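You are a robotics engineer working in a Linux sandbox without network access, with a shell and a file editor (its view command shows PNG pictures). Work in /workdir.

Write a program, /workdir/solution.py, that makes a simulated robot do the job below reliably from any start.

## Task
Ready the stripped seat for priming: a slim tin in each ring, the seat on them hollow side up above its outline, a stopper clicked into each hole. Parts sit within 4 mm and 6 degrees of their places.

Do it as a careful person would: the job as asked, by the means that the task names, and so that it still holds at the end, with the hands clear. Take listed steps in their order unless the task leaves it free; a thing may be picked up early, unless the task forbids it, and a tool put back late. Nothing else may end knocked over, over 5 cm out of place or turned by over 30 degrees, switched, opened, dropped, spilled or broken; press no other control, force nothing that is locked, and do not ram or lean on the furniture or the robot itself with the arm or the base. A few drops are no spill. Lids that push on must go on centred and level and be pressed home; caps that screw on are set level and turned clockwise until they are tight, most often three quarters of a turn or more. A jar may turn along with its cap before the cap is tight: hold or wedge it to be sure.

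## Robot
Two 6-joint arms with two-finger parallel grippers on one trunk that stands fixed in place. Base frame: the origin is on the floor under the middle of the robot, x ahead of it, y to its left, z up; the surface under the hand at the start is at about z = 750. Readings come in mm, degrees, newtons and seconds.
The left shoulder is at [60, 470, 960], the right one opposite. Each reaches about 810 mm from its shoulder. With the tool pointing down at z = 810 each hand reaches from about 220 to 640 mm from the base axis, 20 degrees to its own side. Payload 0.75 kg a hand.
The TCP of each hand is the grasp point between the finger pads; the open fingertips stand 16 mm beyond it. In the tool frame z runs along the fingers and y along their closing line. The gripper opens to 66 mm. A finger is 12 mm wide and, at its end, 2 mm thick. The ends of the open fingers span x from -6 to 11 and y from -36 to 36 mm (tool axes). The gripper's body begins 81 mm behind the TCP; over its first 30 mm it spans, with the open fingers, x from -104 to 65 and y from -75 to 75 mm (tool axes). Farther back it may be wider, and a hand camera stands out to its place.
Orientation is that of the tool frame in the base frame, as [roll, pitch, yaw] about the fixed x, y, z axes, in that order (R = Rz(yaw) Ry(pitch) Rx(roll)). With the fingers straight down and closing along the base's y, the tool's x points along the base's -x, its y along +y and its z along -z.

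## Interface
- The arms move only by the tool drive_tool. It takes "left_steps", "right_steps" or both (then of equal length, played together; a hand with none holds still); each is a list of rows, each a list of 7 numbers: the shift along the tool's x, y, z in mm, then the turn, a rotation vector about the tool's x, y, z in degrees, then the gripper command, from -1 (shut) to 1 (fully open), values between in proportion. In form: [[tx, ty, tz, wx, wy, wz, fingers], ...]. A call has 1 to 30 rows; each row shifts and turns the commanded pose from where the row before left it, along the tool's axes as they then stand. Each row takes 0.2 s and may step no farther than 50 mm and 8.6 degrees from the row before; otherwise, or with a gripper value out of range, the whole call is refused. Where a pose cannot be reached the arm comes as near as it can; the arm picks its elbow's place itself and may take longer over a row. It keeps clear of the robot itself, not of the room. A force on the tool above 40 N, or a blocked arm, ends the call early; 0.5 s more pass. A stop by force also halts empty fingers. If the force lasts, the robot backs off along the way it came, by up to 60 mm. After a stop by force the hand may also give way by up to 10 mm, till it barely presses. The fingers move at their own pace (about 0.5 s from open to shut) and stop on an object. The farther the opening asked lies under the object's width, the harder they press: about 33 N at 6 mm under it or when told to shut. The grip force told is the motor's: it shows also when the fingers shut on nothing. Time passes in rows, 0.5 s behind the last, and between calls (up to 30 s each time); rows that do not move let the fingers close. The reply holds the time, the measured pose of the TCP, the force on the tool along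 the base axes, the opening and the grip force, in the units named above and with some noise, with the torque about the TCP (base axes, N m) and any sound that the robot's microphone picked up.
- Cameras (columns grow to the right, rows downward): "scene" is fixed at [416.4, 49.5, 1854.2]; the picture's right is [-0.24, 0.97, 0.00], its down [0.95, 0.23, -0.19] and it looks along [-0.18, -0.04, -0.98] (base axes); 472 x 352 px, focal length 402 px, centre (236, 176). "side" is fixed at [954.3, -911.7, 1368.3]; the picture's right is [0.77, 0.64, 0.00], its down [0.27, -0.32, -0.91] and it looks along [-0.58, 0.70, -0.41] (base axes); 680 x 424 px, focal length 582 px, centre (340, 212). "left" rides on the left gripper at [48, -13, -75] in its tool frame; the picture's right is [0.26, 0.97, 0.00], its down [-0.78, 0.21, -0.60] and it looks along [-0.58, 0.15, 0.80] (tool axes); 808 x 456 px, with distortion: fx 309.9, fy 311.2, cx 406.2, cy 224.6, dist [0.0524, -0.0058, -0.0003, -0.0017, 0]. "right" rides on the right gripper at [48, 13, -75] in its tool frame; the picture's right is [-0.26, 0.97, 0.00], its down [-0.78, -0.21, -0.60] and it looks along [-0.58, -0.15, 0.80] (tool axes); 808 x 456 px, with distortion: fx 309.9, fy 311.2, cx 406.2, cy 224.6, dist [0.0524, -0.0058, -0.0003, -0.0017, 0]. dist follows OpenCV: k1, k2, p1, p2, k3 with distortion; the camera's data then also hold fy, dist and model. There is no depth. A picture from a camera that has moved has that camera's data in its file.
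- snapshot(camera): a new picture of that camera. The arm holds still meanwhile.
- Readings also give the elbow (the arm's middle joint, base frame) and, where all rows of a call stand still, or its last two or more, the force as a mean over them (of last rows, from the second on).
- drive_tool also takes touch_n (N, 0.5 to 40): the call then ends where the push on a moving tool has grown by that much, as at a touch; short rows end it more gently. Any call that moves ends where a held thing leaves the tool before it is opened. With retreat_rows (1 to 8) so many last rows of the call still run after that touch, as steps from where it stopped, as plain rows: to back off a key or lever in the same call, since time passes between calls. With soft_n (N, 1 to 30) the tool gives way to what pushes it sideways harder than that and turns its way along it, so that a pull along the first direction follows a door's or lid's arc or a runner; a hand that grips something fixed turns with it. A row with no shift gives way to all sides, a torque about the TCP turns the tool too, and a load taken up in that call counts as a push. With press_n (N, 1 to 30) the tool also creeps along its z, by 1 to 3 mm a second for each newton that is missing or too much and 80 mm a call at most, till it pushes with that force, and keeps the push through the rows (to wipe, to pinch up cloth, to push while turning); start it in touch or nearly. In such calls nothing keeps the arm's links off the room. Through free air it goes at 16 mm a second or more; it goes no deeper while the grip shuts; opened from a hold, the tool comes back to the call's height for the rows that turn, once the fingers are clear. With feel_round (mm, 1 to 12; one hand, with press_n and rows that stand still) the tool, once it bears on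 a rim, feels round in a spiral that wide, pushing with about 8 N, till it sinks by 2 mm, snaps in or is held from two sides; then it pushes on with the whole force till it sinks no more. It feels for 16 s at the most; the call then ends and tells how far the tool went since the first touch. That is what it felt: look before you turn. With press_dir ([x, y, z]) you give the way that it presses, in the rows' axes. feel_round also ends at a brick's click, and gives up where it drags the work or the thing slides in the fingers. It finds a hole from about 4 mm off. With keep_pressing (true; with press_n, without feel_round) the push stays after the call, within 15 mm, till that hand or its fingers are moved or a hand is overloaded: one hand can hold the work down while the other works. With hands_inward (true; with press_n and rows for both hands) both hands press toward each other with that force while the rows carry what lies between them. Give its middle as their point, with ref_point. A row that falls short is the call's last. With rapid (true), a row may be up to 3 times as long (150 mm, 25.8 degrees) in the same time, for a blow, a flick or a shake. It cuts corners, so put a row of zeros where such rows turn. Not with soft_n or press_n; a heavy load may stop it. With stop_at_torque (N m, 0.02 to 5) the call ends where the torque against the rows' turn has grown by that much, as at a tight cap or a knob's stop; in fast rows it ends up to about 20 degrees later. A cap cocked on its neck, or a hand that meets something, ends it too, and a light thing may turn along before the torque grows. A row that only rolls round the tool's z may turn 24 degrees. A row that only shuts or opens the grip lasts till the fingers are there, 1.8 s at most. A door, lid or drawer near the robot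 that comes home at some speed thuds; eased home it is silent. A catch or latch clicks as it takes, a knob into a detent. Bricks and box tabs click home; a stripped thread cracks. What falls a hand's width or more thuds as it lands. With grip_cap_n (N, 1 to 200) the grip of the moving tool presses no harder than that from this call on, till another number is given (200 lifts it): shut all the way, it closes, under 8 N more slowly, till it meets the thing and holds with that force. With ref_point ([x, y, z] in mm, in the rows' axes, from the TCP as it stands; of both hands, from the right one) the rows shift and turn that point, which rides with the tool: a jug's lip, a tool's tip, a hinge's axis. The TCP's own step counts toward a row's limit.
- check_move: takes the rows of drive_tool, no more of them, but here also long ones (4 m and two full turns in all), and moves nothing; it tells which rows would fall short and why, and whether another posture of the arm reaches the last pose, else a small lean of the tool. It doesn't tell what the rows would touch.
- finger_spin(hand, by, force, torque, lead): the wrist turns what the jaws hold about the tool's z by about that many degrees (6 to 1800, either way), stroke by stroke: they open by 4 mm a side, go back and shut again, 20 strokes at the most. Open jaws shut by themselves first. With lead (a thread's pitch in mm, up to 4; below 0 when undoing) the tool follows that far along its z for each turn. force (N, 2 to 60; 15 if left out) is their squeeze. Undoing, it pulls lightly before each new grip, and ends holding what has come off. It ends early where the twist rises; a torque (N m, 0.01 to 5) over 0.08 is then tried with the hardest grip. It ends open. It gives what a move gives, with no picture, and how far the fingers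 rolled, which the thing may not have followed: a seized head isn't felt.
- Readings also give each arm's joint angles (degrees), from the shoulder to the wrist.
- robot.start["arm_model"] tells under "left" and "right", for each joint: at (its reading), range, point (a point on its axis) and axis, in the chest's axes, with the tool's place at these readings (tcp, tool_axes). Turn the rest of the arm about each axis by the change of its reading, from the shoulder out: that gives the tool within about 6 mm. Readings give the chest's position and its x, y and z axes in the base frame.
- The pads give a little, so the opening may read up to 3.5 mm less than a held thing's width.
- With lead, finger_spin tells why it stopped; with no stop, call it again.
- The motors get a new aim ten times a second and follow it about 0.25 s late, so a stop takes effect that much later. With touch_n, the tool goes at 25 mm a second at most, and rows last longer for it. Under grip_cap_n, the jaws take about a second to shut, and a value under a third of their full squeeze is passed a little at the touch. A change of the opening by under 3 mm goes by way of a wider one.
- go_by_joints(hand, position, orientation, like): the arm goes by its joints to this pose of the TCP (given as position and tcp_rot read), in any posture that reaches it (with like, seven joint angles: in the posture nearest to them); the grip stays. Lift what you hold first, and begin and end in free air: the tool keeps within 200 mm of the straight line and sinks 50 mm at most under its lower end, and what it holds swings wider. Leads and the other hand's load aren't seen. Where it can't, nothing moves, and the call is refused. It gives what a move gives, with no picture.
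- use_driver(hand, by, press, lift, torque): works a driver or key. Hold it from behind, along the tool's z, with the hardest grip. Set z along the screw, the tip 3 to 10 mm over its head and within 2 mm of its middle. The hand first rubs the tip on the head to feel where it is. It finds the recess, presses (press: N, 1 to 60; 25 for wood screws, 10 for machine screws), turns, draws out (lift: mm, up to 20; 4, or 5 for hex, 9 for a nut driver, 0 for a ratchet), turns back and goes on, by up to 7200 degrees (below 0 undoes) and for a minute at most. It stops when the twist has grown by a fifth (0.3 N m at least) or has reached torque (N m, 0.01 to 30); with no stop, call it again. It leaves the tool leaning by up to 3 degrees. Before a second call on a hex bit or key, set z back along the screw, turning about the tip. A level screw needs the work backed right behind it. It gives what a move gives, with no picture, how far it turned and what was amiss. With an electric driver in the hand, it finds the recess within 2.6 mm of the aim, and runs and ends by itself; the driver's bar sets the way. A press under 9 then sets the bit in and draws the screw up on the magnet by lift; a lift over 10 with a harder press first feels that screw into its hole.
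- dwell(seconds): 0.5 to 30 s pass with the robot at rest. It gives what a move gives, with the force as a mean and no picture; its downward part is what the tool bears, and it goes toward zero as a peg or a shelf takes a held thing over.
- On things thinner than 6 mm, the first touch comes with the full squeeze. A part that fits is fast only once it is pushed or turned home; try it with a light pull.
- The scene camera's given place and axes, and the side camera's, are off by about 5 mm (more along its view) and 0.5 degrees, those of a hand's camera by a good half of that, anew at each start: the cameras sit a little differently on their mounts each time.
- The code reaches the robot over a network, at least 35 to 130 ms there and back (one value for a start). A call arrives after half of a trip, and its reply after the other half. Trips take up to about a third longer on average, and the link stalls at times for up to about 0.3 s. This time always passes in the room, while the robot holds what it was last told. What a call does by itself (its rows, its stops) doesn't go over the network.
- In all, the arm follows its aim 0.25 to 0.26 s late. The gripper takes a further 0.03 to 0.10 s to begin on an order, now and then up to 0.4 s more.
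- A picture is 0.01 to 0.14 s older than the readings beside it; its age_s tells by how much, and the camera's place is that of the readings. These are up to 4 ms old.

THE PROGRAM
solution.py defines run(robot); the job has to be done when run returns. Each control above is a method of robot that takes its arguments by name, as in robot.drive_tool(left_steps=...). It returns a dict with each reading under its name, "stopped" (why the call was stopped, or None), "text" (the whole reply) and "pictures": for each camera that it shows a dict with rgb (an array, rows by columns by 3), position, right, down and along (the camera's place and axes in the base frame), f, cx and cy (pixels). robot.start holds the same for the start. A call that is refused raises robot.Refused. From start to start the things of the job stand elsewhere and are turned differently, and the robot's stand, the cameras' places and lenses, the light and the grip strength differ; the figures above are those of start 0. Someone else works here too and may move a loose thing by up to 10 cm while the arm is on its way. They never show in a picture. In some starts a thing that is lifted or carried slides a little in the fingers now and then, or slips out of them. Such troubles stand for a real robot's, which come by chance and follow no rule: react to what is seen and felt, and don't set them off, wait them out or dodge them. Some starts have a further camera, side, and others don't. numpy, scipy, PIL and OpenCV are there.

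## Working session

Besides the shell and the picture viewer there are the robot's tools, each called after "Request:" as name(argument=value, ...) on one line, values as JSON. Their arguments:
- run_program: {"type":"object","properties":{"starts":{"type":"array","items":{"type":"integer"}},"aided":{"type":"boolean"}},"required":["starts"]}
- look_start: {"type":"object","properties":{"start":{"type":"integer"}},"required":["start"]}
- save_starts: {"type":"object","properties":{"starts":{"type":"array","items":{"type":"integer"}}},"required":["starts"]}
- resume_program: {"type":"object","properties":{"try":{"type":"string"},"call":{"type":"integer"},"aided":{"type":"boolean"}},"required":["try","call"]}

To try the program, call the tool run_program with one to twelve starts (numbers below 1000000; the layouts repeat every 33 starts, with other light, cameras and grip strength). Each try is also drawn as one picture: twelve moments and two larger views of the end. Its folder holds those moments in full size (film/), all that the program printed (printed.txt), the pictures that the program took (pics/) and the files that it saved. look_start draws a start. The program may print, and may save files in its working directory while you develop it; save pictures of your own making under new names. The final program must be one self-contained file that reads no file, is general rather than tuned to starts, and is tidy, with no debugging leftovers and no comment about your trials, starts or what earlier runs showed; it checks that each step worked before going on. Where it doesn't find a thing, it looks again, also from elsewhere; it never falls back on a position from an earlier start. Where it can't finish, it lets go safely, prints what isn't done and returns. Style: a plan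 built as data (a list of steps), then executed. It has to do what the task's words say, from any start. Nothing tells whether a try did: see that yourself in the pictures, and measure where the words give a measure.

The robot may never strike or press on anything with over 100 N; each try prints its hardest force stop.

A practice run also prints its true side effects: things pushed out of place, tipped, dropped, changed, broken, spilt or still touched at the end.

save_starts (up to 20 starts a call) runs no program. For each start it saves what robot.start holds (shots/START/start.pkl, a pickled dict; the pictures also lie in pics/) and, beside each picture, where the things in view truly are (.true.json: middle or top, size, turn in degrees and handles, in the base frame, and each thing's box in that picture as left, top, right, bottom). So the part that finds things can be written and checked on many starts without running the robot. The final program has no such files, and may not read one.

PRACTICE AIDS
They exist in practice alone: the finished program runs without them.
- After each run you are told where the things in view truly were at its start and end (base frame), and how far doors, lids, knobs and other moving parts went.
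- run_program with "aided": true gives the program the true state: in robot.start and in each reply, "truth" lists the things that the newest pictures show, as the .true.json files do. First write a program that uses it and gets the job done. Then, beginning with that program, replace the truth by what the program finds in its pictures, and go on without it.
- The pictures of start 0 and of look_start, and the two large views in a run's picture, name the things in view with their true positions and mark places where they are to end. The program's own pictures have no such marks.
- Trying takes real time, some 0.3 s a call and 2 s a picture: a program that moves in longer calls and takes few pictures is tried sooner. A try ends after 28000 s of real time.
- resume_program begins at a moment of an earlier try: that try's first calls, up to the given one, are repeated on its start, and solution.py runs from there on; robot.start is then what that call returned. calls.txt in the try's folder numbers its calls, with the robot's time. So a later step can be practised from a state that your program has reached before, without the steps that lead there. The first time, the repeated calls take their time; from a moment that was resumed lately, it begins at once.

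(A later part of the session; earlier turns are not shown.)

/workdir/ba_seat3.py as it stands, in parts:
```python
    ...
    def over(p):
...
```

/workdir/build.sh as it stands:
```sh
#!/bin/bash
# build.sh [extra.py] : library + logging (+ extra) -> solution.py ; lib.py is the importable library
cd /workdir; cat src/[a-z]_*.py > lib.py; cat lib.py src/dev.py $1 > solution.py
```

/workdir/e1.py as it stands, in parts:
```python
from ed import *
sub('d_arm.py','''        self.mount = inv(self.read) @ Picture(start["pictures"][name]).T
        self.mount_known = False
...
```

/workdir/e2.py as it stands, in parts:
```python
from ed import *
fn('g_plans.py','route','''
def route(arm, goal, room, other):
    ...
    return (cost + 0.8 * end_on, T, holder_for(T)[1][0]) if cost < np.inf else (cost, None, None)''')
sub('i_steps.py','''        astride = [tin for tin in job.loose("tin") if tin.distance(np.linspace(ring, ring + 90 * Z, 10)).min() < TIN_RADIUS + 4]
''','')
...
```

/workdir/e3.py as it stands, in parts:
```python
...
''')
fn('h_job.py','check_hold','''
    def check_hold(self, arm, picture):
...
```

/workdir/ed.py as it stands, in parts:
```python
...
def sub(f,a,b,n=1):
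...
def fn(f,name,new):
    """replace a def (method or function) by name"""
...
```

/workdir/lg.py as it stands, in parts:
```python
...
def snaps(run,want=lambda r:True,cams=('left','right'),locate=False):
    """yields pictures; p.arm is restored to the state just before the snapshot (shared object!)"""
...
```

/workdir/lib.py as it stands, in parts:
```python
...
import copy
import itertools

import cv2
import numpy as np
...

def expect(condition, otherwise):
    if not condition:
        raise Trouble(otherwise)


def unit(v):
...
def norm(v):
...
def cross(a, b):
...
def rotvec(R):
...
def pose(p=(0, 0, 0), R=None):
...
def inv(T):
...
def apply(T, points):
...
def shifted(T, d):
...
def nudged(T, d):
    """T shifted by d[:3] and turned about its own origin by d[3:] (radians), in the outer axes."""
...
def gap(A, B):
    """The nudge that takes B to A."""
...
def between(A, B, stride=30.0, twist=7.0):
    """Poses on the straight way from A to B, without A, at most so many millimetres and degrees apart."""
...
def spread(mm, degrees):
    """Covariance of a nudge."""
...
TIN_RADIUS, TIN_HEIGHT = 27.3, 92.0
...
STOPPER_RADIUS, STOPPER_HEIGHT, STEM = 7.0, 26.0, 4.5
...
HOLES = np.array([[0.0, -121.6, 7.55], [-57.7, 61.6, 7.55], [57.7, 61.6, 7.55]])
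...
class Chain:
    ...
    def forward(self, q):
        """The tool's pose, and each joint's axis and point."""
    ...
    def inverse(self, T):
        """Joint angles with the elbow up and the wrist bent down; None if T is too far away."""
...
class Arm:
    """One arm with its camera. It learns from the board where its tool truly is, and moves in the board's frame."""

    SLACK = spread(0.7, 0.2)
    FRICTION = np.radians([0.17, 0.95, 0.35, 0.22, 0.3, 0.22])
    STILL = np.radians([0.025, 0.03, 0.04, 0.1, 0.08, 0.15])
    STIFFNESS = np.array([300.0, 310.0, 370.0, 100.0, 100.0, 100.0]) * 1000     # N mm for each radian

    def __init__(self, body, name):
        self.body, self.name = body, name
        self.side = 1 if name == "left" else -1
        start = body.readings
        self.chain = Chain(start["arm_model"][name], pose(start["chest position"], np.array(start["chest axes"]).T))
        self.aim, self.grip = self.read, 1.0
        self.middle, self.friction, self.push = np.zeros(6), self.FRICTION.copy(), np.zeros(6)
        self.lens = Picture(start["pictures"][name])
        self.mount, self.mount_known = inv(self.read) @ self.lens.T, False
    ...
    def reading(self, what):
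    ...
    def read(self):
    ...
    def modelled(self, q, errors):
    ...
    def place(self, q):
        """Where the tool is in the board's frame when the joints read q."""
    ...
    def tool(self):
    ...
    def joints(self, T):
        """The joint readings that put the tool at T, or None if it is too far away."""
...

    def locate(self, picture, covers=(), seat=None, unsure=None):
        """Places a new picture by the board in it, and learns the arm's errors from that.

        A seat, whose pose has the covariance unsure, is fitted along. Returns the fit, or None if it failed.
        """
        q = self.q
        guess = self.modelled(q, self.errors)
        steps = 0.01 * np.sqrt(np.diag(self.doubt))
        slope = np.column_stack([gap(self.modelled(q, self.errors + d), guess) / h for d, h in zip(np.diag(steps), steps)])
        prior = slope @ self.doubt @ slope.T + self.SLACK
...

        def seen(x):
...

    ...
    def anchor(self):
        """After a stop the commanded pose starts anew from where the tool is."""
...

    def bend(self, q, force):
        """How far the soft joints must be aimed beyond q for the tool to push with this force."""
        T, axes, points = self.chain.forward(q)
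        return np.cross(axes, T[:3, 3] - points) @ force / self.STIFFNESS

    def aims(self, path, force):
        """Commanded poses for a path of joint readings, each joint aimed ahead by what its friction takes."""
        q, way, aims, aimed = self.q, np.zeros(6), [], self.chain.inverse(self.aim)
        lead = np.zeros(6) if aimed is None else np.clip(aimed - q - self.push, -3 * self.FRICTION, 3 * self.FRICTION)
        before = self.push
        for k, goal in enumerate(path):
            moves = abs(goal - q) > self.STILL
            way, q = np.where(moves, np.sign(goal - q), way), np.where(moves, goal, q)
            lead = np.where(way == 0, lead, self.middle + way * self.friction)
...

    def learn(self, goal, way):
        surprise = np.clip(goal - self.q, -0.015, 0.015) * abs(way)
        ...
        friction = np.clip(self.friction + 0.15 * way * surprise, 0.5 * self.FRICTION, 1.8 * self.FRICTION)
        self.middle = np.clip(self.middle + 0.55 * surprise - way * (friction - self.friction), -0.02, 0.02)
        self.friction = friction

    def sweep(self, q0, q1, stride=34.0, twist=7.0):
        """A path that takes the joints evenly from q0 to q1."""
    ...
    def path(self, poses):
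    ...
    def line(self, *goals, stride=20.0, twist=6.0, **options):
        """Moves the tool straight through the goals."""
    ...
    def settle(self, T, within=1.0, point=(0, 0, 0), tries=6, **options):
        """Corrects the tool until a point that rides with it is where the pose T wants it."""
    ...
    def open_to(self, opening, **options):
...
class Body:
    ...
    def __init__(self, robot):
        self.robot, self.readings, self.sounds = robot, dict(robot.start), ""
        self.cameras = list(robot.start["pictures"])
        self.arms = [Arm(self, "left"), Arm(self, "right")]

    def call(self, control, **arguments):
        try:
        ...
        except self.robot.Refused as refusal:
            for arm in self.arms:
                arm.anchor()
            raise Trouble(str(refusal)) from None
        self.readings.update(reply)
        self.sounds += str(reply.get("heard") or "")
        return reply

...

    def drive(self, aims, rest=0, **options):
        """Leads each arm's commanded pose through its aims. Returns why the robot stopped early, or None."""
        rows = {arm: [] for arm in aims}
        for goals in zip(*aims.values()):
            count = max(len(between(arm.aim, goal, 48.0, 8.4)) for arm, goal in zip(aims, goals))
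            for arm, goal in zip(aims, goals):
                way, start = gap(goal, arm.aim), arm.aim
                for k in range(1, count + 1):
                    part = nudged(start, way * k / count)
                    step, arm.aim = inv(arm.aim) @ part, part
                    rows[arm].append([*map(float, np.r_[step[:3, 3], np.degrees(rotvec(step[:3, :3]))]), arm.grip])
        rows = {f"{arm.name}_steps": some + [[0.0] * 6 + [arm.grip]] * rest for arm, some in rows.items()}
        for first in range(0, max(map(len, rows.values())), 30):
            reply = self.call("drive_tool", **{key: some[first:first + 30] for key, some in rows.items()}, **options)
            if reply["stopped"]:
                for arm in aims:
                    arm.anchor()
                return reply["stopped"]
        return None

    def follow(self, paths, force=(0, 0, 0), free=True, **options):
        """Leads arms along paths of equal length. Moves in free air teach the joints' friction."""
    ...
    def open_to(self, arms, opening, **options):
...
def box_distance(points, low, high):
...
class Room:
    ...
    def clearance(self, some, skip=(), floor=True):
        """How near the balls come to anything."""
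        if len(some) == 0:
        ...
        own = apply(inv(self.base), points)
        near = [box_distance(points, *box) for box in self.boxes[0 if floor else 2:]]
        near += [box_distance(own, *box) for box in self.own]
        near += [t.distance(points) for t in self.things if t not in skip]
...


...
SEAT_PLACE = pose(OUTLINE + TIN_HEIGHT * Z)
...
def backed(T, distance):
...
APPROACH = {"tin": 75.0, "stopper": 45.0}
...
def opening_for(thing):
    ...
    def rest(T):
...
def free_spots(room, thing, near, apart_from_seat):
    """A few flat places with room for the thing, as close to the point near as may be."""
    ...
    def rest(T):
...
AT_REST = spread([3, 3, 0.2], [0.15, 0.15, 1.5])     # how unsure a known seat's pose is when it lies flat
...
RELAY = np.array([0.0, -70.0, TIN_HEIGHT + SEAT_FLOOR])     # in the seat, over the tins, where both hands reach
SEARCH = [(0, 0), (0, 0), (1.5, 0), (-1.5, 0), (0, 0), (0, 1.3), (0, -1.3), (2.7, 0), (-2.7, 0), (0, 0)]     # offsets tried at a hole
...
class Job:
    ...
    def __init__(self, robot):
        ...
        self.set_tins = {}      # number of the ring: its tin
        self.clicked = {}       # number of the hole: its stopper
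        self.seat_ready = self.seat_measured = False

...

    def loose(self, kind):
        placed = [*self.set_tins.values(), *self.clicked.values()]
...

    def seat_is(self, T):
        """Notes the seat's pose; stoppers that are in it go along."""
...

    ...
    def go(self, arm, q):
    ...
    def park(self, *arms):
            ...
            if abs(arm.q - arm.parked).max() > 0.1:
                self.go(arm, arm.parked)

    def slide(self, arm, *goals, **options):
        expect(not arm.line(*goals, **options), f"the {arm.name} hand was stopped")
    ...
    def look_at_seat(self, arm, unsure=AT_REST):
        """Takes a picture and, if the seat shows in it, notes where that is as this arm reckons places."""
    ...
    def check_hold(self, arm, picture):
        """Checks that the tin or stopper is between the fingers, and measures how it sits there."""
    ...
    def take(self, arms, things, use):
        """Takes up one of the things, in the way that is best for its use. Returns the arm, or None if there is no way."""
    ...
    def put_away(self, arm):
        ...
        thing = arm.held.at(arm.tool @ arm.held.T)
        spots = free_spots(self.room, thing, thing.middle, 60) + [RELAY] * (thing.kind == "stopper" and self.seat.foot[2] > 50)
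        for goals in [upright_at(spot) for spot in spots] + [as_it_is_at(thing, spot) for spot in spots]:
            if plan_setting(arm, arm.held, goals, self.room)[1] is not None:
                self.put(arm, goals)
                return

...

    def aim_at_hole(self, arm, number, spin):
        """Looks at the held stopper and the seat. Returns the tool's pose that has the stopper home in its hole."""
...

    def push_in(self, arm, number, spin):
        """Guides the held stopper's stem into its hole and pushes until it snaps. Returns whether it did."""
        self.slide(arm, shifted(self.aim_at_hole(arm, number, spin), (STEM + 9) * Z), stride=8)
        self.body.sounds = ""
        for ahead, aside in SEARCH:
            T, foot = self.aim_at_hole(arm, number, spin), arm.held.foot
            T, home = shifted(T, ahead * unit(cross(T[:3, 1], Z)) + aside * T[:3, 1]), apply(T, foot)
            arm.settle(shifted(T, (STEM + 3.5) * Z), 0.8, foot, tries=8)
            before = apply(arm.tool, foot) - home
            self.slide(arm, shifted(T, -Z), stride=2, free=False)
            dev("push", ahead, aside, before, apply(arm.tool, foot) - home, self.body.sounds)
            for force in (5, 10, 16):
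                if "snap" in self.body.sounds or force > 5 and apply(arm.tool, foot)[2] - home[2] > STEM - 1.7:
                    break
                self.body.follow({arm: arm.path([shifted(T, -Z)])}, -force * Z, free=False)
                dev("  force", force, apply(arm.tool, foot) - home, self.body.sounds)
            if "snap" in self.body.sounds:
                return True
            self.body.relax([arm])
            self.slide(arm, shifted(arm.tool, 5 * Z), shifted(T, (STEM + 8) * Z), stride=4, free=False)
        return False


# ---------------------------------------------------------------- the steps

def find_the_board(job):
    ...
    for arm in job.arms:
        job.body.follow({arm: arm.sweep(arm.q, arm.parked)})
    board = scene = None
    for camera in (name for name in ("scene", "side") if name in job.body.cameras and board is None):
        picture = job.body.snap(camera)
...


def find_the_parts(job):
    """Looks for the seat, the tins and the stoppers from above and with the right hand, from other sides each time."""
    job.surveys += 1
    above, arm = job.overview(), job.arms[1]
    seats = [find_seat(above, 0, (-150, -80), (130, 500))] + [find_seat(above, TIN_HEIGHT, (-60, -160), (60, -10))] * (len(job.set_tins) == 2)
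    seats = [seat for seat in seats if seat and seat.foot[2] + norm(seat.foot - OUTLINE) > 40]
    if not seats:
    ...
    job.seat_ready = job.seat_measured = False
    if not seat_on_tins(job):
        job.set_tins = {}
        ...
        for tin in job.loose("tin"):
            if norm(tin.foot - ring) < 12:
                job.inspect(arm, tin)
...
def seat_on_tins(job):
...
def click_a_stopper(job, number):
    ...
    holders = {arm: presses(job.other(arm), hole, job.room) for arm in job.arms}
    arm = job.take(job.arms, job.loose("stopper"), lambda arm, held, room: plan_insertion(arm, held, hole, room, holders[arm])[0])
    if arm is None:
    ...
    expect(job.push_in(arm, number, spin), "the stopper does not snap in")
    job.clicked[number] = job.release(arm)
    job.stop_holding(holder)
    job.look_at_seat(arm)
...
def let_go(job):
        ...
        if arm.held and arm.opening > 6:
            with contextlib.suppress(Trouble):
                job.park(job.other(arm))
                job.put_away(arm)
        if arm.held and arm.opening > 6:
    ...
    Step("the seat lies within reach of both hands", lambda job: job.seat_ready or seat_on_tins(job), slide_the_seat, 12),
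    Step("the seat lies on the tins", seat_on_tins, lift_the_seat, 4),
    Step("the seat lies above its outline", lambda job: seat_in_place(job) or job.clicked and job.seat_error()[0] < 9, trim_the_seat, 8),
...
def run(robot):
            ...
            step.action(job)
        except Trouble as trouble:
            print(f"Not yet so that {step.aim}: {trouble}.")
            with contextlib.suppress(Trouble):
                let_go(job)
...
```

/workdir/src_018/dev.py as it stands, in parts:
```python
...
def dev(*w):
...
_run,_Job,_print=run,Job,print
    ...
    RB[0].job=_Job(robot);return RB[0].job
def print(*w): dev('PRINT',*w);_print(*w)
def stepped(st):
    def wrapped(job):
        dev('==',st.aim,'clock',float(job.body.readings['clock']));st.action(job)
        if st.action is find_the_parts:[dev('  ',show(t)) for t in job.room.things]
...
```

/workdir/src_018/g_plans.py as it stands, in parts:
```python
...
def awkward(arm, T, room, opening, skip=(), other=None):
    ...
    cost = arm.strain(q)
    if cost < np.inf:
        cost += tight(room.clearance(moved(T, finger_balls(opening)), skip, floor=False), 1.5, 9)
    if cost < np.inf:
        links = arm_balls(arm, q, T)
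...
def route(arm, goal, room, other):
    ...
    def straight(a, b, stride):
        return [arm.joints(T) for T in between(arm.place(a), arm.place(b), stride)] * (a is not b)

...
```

```bash
cd /workdir && cat > e4.py <<'E'
from ed import *
f='d_arm.py'
sub(f,'''    STIFFNESS = np.array([300.0, 310.0, 370.0, 100.0, 100.0, 100.0]) * 1000     # N mm for each radian
''','''    STIFFNESS = np.array([300.0, 310.0, 370.0, 100.0, 100.0, 100.0]) * 1000     # N mm for each radian
    SAG = np.array([0.0, 13.0, 8.0, 0.0, 3.0, 0.0])      # each joint gives as if under so many newtons at the tool
''')
sub(f,'''        q = self.q
        guess = self.modelled(q, self.errors)
''','''        q = self.q
        self.allow_for_shift(0.3)
        guess = self.modelled(q, self.errors)
''')
sub(f,'''    def locate(self, picture,''','''    def allow_for_shift(self, mm):
        """The board lies loose, and may have been pushed so far."""
        self.doubt[:6, :6] += spread([mm, mm, 0], [0, 0, mm / 8])

    def locate(self, picture,''')
fn(f,'anchor','''
    def rejoin(self):
        """Sets the commanded pose outright: from mere steps it is not known at the start or after a stop."""
        T = self.chain.forward(self.parked + self.bend(self.parked, np.zeros(3)))[0]
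        self.body.call("go_by_joints", hand=self.name, position=T[:3, 3].tolist(), like=self.reading("joint angles").tolist(),
                       orientation=Rotation.from_matrix(T[:3, :3]).as_euler("xyz", degrees=True).tolist())
        self.aim, self.middle, self.push = T, np.zeros(6), self.bend(self.parked, np.zeros(3))
''')
fn(f,'bend','''
    def bend(self, q, force):
        """How far the soft joints must be aimed beyond q for the tool to stay there and push with this force."""
        T, axes, points = self.chain.forward(q)
        levers = np.cross(axes, T[:3, 3] - points)
        return (levers @ force + levers[:, 2] * self.SAG) / self.STIFFNESS

    def lead(self, most):
        """How far the joints are aimed ahead against their friction, up to so many times what that takes."""
        aimed = self.chain.inverse(self.aim)
        ahead = 0 if aimed is None else aimed - self.q - self.push - self.middle
        return self.middle + np.clip(ahead, -most * self.friction, most * self.friction)
''')
sub(f,'''        q, way, aims, aimed = self.q, np.zeros(6), [], self.chain.inverse(self.aim)
        lead = np.zeros(6) if aimed is None else np.clip(aimed - q - self.push, -3 * self.FRICTION, 3 * self.FRICTION)
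        before = self.push
''','''        q, way, aims, lead, before = self.q, np.zeros(6), [], self.lead(1.5), self.push
''')
sub(f,'-0.02, 0.02)\n        self.friction','-0.04, 0.04)\n        self.friction')
sub(f,'''        self.robot, self.readings, self.sounds = robot, dict(robot.start), ""
''','''        self.robot, self.readings = robot, dict(robot.start)
''')
sub(f,'''        self.arms = [Arm(self, "left"), Arm(self, "right")]
''','''        self.arms = self.moving = [Arm(self, "left"), Arm(self, "right")]
        self.sounds = []     # each snap or pop, with the places of the hands that moved
''')
sub(f,'''            for arm in self.arms:
                arm.anchor()
            raise''','''            raise''')
sub(f,'''        self.sounds += str(reply.get("heard") or "")
''','''        for sound in re.findall("snap|pop", str(reply.get("heard"))):
            self.sounds.append((sound, [arm.tool[:3, 3] for arm in self.moving]))
''')
fn(f,'drive','''
    def drive(self, aims, rest=0, **options):
        """Leads each arm's commanded pose through its aims. Returns why the robot stopped early, or None."""
        self.moving, poses = list(aims), [[arm.aim for arm in aims]]
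        for goals in zip(*aims.values()):
            count = max(len(between(start, goal, 48.0, 8.4)) for start, goal in zip(poses[-1], goals))
            poses += [[nudged(start, gap(goal, start) * k / count) for start, goal in zip(poses[-1], goals)]
                      for k in range(1, count + 1)]
        poses += poses[-1:] * rest
        for first in range(0, len(poses) - 1, 30):
            ways = dict(zip(aims, zip(*poses[first:first + 31])))
            reply = self.call("drive_tool", **{f"{arm.name}_steps": arm.rows(way) for arm, way in ways.items()}, **options)
            for arm, way in ways.items():
                arm.aim = arm.read if reply["stopped"] else way[-1]
            if reply["stopped"]:
                return reply["stopped"]
        return None
''')
sub(f,'''    def learn(self, goal, way):''','''    def rows(self, poses):
        steps = [inv(a) @ b for a, b in zip(poses, poses[1:])]
        return [np.r_[step[:3, 3], np.degrees(rotvec(step[:3, :3])), self.grip].tolist() for step in steps]

    def learn(self, goal, way):''')
fn(f,'relax','''
    def relax(self, arms, force=(0, 0, 0)):
        """Aims the arms at where they are, so that they neither pull nor press with more than the force."""
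        aims = {}
        for arm in arms:
            lead, arm.push = arm.lead(0.6), arm.bend(arm.q, np.asarray(force, float))
            aims[arm] = [arm.chain.forward(arm.q + lead + arm.push)[0]]
        self.drive(aims)
''')
sub('a_geometry.py','import itertools\n','import itertools\nimport re\n')

f='e_room.py'
sub(f,'''        near = [box_distance(points, *box) for box in self.boxes[0 if floor else 2:]]
''','''        near = [box_distance(points, *box) for box in self.boxes[0 if floor else 1 if points[:, 2].min() < 1.5 else 2:]]
''')
sub(f,'''"""How near the balls come to anything."""''','''"""How near the balls come to anything; without floor, to anything but the bench or board that they are over."""''')

f='h_job.py'
sub(f,'''        self.clicked = {}       # number of the hole: its stopper
''','''        self.pushed = {}        # number of the hole: the stopper that snapped into it
''')
sub(f,'''    def loose(self, kind):''','''    def holds_fast(self, number):
        """Whether the last sound from a hole was a snap, rather than the pop of a stopper that came loose."""
        holes = apply(SEAT_PLACE, HOLES)
        return [sound for sound, hands in self.body.sounds if cdist(holes, hands).min(1).argmin() == number][-1:] == ["snap"]

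    @property
    def clicked(self):
        return {number: stopper for number, stopper in self.pushed.items() if self.holds_fast(number)}

    def loose(self, kind):''')
sub(f,'''                self.go(arm, arm.parked)
''','''                self.go(arm, arm.parked)
                arm.rejoin()
''')
fn(f,'release','''
    def release(self, arm, wider=0.0):
        """Opens the hand, which still bears down a little, and draws it back. Returns the thing, as it is thought to rest."""
        thing, arm.held = arm.held, None
        thing.T = arm.tool @ thing.T
        self.room.things.append(thing)
        self.body.relax([arm], -Z)
        arm.open_to(opening_for(thing) + wider)
        arm.line(backed(arm.tool, APPROACH[thing.kind]), stride=10)
        return thing
''')
sub(f,'''        spots = free_spots(self.room, thing, thing.middle, 60) + [RELAY] * (thing.kind == "stopper" and self.seat.foot[2] > 50)
''','''        spots = free_spots(self.room, thing, thing.middle, 60)
        if thing.kind == "stopper" and self.seat_on_tins():
            spots.append(RELAY)
''')
sub(f,'''    def seat_is(self, T):''','''    def seat_on_tins(self):
        return self.seat.foot[2] > TIN_HEIGHT - 10

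    def seat_is(self, T):''')
fn(f,'aim_at_hole','')
fn(f,'push_in','''
    def push_in(self, arm, number, spin):
        """Guides the held stopper's stem from well above into its hole and pushes until it snaps. Returns whether it did."""
        for ahead, aside in SEARCH:
            self.check_hold(arm, self.look_at_seat(arm, AT_REST / 4))
            home, foot = apply(self.seat.T, HOLES[number] - STEM * Z), arm.held.foot
            T = pose(home, spin) @ inv(arm.held.T)
            T = shifted(T, ahead * unit(cross(T[:3, 1], Z)) + aside * T[:3, 1])
            self.slide(arm, shifted(T, (STEM + 9) * Z), stride=8)
            arm.settle(shifted(T, (STEM + 3.5) * Z), 0.8, foot, tries=8)
            before = apply(arm.tool, foot) - home
            self.slide(arm, shifted(T, -Z), stride=2, free=False)
            dev("push", ahead, aside, before, apply(arm.tool, foot) - home, self.holds_fast(number))
            for force in (5, 10, 16):
                if self.holds_fast(number) or force > 5 and apply(arm.tool, foot)[2] - home[2] > STEM - 1.7:
                    break
                self.body.follow({arm: arm.path([shifted(T, -Z)])}, -force * Z, free=False)
                dev("  force", force, apply(arm.tool, foot) - home, self.holds_fast(number))
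            if self.holds_fast(number):
                return True
            self.body.relax([arm])
            self.slide(arm, shifted(arm.tool, 5 * Z), shifted(T, 40 * Z), stride=7, free=False)
        return False
''')

f='i_steps.py'
sub(f,'''        job.body.follow({arm: arm.sweep(arm.q, arm.parked)})
''','''        job.body.follow({arm: arm.sweep(arm.q, arm.parked)})
        arm.rejoin()
''')
sub(f,'''    job.surveys += 1
''','''    job.surveys += 1
    for arm in job.arms:
        arm.allow_for_shift(3.0)
''')
sub(f,'if norm(tin.foot - ring) < 12:','if norm((tin.foot - ring)[:2]) < 20:')
fn(f,'seat_on_tins','')
s=open('src/'+f).read().replace('seat_on_tins(job)','job.seat_on_tins()').replace('"the seat lies on the tins", seat_on_tins','"the seat lies on the tins", lambda job: job.seat_on_tins()');open('src/'+f,'w').write(s)
sub(f,'''    arm = job.take(job.arms, job.loose("stopper"), lambda arm, held, room''','''    stoppers = [t for t in job.loose("stopper") if norm(t.middle - hole) < 32] or job.loose("stopper")
    arm = job.take(job.arms, stoppers, lambda arm, held, room''')
sub(f,'''    job.clicked[number] = job.release(arm)
''','''    job.pushed[number] = job.release(arm, 12)
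''')
sub(f,'''        except Trouble as trouble:
            print(f"Not yet so that {step.aim}: {trouble}.")
            with contextlib.suppress(Trouble):''','''        except MISHAPS as trouble:
            print(f"Not yet so that {step.aim}: {trouble}.")
            with contextlib.suppress(*MISHAPS):''')
sub(f,'''    with contextlib.suppress(Trouble):
        job.park(*job.arms)
    print''','''    with contextlib.suppress(*MISHAPS):
        job.park(*job.arms)
    print''')
sub('a_geometry.py','''def expect(''','''MISHAPS = (Trouble, ValueError, cv2.error)      # a picture that makes no sense may upset the arithmetic


def expect(''')
sub('dev.py',"def print(*w): dev('PRINT',*w);_print(*w)","def print(*w):\n    dev('PRINT',*w);_print(*w)\n    if sys.exc_info()[0] not in(None,Trouble):dev(traceback.format_exc())")
sub('dev.py',"dev('==',st.aim,'clock',float(job.body.readings['clock']));","dev('==',st.aim,'clock',float(job.body.readings['clock']),*[np.degrees(np.r_[a.middle,a.friction[1:3]]) for a in job.arms]);")
E
python e4.py && ./build.sh && grep -n "anchor\|\* (.*[<>=].*)" lib.py | grep -v "^.*def " | grep "\] \*\|anchor\|) \* (" | cut -c1-200; cat fake.py
```

```text
527:    x, y, z = (points + (eye - points) * part[:, None] * (abs(points[:, 1:2]) < face)).T
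1071:        thing.share = fit.share[0] * (fit.found[0] > 20)
1217:        found += [(up + back + inward / 2, via)] * (cost < np.inf)
1358:        chosen += [spot] * (cost < np.inf and len(chosen) < 3 and all(norm(spot - other) > 50 for other in chosen))
1365:    x = -15 * np.sign(hole[0]) * (abs(hole[0]) > 30)
1438:        kept += [(cost, point, G)] * (cost < np.inf)
1484:    for turning in [short] + [short - 360 * np.sign(short)] * (abs(short) > 130):
1890:    seats = [find_seat(above, 0, (-150, -80), (130, 500))] + [find_seat(above, TIN_HEIGHT, (-60, -160), (60, -10))] * (len(job.set_tins) == 2)
1905:    for y in (-480, -290, -80) + (160,) * (job.surveys > 2):
"""fake.py starts... : planning logic on a perfect kinematic robot, no pictures"""
import sys,time,lib
from lib import *
from rp import true_things,dg
from util import start,truth
lib.dev=lambda *a:None;lib.dg=dg
class Fake:
    class Refused(Exception):pass
    def __init__(s,st):
        s.start=st;s.r={k:v for k,v in st.items() if k!='pictures'};s.rows=0
    def drive_tool(s,**kw):
        for a in s.job.arms:
            rows=kw.get(a.name+'_steps')
            if not rows:continue
            T=a.read;s.rows+=len(rows)
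            for row in rows:T=T@pose(row[:3],turn(np.radians(row[3:6])))
            q=a.chain.inverse(T);j=np.zeros(7);j[a.chain.live]=np.degrees(q)
            s.r.update({a.name+'_position':T[:3,3],a.name+'_tcp_rot':Rotation.from_matrix(T[:3,:3]).as_euler('xyz',degrees=True),a.name+'_joint angles':j,a.name+'_width':max(33*(rows[-1][6]+1),3.)})
        return {**s.r,'stopped':None,'heard':'snap'}
class F: cov=np.eye(12)
class P: located=True;fit=F
def sim(s,mess=None):
    st=start(s);b=np.array([t for t in truth(s) if t['name']=='spraying board'][0]['centre']);f=Fake(st);job=Job(f);f.job=job;log=[]
    Arm.FRICTION=np.zeros(6)
    for a in job.arms:a.base=pose(-b);a.friction*=0;job.body.follow({a:a.sweep(a.q,a.parked)})
    things=true_things({'truth':truth(s)},b)
    for t in things:
        if t.t['tilt']>45:
            for u in find_things(scene(st),t.kind,Room(pose(-b))):
                if norm(u.middle-t.middle)<20:t.T=u.T@pose();t.T=shifted(t.T,np.array(t.t['centre'])-b-t.middle);break
    if mess:mess(things,Room(pose(-b)))
    for kind,n,p in(('tin',2,[-60,-470,-9]),('stopper',3,[40,-450,-9])):
        if sum(t.kind==kind for t in things)<n:things.append(Thing(kind,pose(p)))
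    job.room=Room(pose(-b),things);job.seat=[t for t in things if t.kind=='seat'][0];job.known=True
    job.look=job.snap=lambda a:P;job.look_at_seat=lambda a,u=None:P;job.check_hold=lambda a,p:None
    def inspect(arm,t):job.view(arm,t.middle,150+2.5*t.radius)
    job.inspect=inspect;lib.fit_thing=lambda p,t,*a:t if p is P else fit_thing(p,t,*a)
    pt=lib.plan_taking
    def plan(arms,things,room,use):
        c,w=pt(arms,things,room,use)
        if len(arms)==1 or w is None:log.append('-' if w is None else f'{w[1].kind[0]}{w[0].name[0].upper()}{np.degrees(np.arcsin(-w[2][2,0])):.0f}:{c:.1f}')
        return c,w
    lib.plan_taking=plan;t0=time.time()
    for k in range(20):
        step=next((x for x in PLAN if not x.reached(job)),None)
        if step is None:break
        log.append(f'|{PLAN.index(step)}')
        try:step.action(job)
        except Trouble as e:log.append(f'TROUBLE {e}');break
    lib.plan_taking=pt
    print(s,b[:2].astype(int),' '.join(log),f'{time.time()-t0:.0f}s',f.rows,flush=True)
def scene(st):
    p=Picture(st['pictures']['scene']);p.T=inv(find_board(p))@p.T;return p
if __name__=='__main__':
    for s in eval(sys.argv[1]):sim(s)
```

```bash
cd /workdir && cat > e5.py <<'E'
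from ed import *
f='g_plans.py'
sub(f,'''        found += [(up + back + inward / 2, via)] * (cost < np.inf)
''','''        if cost < np.inf:
            found.append((up + back + inward / 2, via))
''')
sub(f,'''        chosen += [spot] * (cost < np.inf and len(chosen) < 3 and all(norm(spot - other) > 50 for other in chosen))
    return chosen
''','''        if cost < np.inf and all(norm(spot - other) > 50 for other in chosen):
            chosen.append(spot)
    return chosen[:3]
''')
sub(f,'''        kept += [(cost, point, G)] * (cost < np.inf)
''','''        if cost < np.inf:
            kept.append((cost, point, G))
''')
sub(f,'''for turning in [short] + [short - 360 * np.sign(short)] * (abs(short) > 130):''','''for turning in (short, short - 360 * np.sign(short)) if abs(short) > 130 else (short,):''')
sub(f,'''        return [arm.joints(T) for T in between(arm.place(a), arm.place(b), stride)] * (a is not b)''','''        return [] if a is b else [arm.joints(T) for T in between(arm.place(a), arm.place(b), stride)]''')
E
python e5.py && ./build.sh && sed -i "s/return {\*\*s.r,'stopped':None,'heard':'snap'}/return {**s.r,'stopped':None,'heard':'snap' if any(a.held and a.held.kind=='stopper' and 90<apply(a.tool,a.held.foot)[2]<96 for a in s.job.arms) else None}\n    def go_by_joints(s,**kw):return {}/; s/Arm.FRICTION=np.zeros(6)/Arm.FRICTION=np.zeros(6);Arm.SAG=np.zeros(6);Arm.rejoin=lambda a:None/" fake.py && (python fake.py "[22,2]" & python fake.py "[15,24]"; wait)
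```

```text
22 [522  70] |2 sR12:0.2 |2 sR24:0.9 |2 sR-1:3.2 |3 tR41:0.9 |3 tR12:0.2 |4 |4 |5 |7 sR50:3.2 |8 sR46:1.9 |9 sR12:0.9 |10 |11 42s 1488
15 [372 120] |2 sR-0:0.1 |2 - - - - sR-38:3.6 - - - sR42:3.1 sR-43:2.4 sR-39:2.4 sR43:3.8 - - - sR-13:2.1 |2 sR43:3.8 |3 tR24:0.4 |3 tR-0:0.1 |4 |4 |5 |7 sR41:2.5 |8 sR34:2.3 |9 sR0:0.5 |10 |11 56s 1399
24 [572  70] |3 tR46:1.7 |3 tR24:0.5 |4 |4 |5 |7 - sR41:1.3 |6 |7 sL41:1.1 |8 sR46:2.1 |9 sR12:0.8 |10 |11 27s 1272
2 [422  20] |2 sR-0:0.1 |2 sR-0:0.2 |3 tR12:0.2 |3 tR-0:0.1 |4 |4 |5 |7 sR41:2.1 |8 sR41:2.2 |9 sR-0:0.9 |10 |11 52s 1312
```

```bash
cd /workdir && rm -rf src_020 && cp -r src src_020
```

```text
(no output)
```

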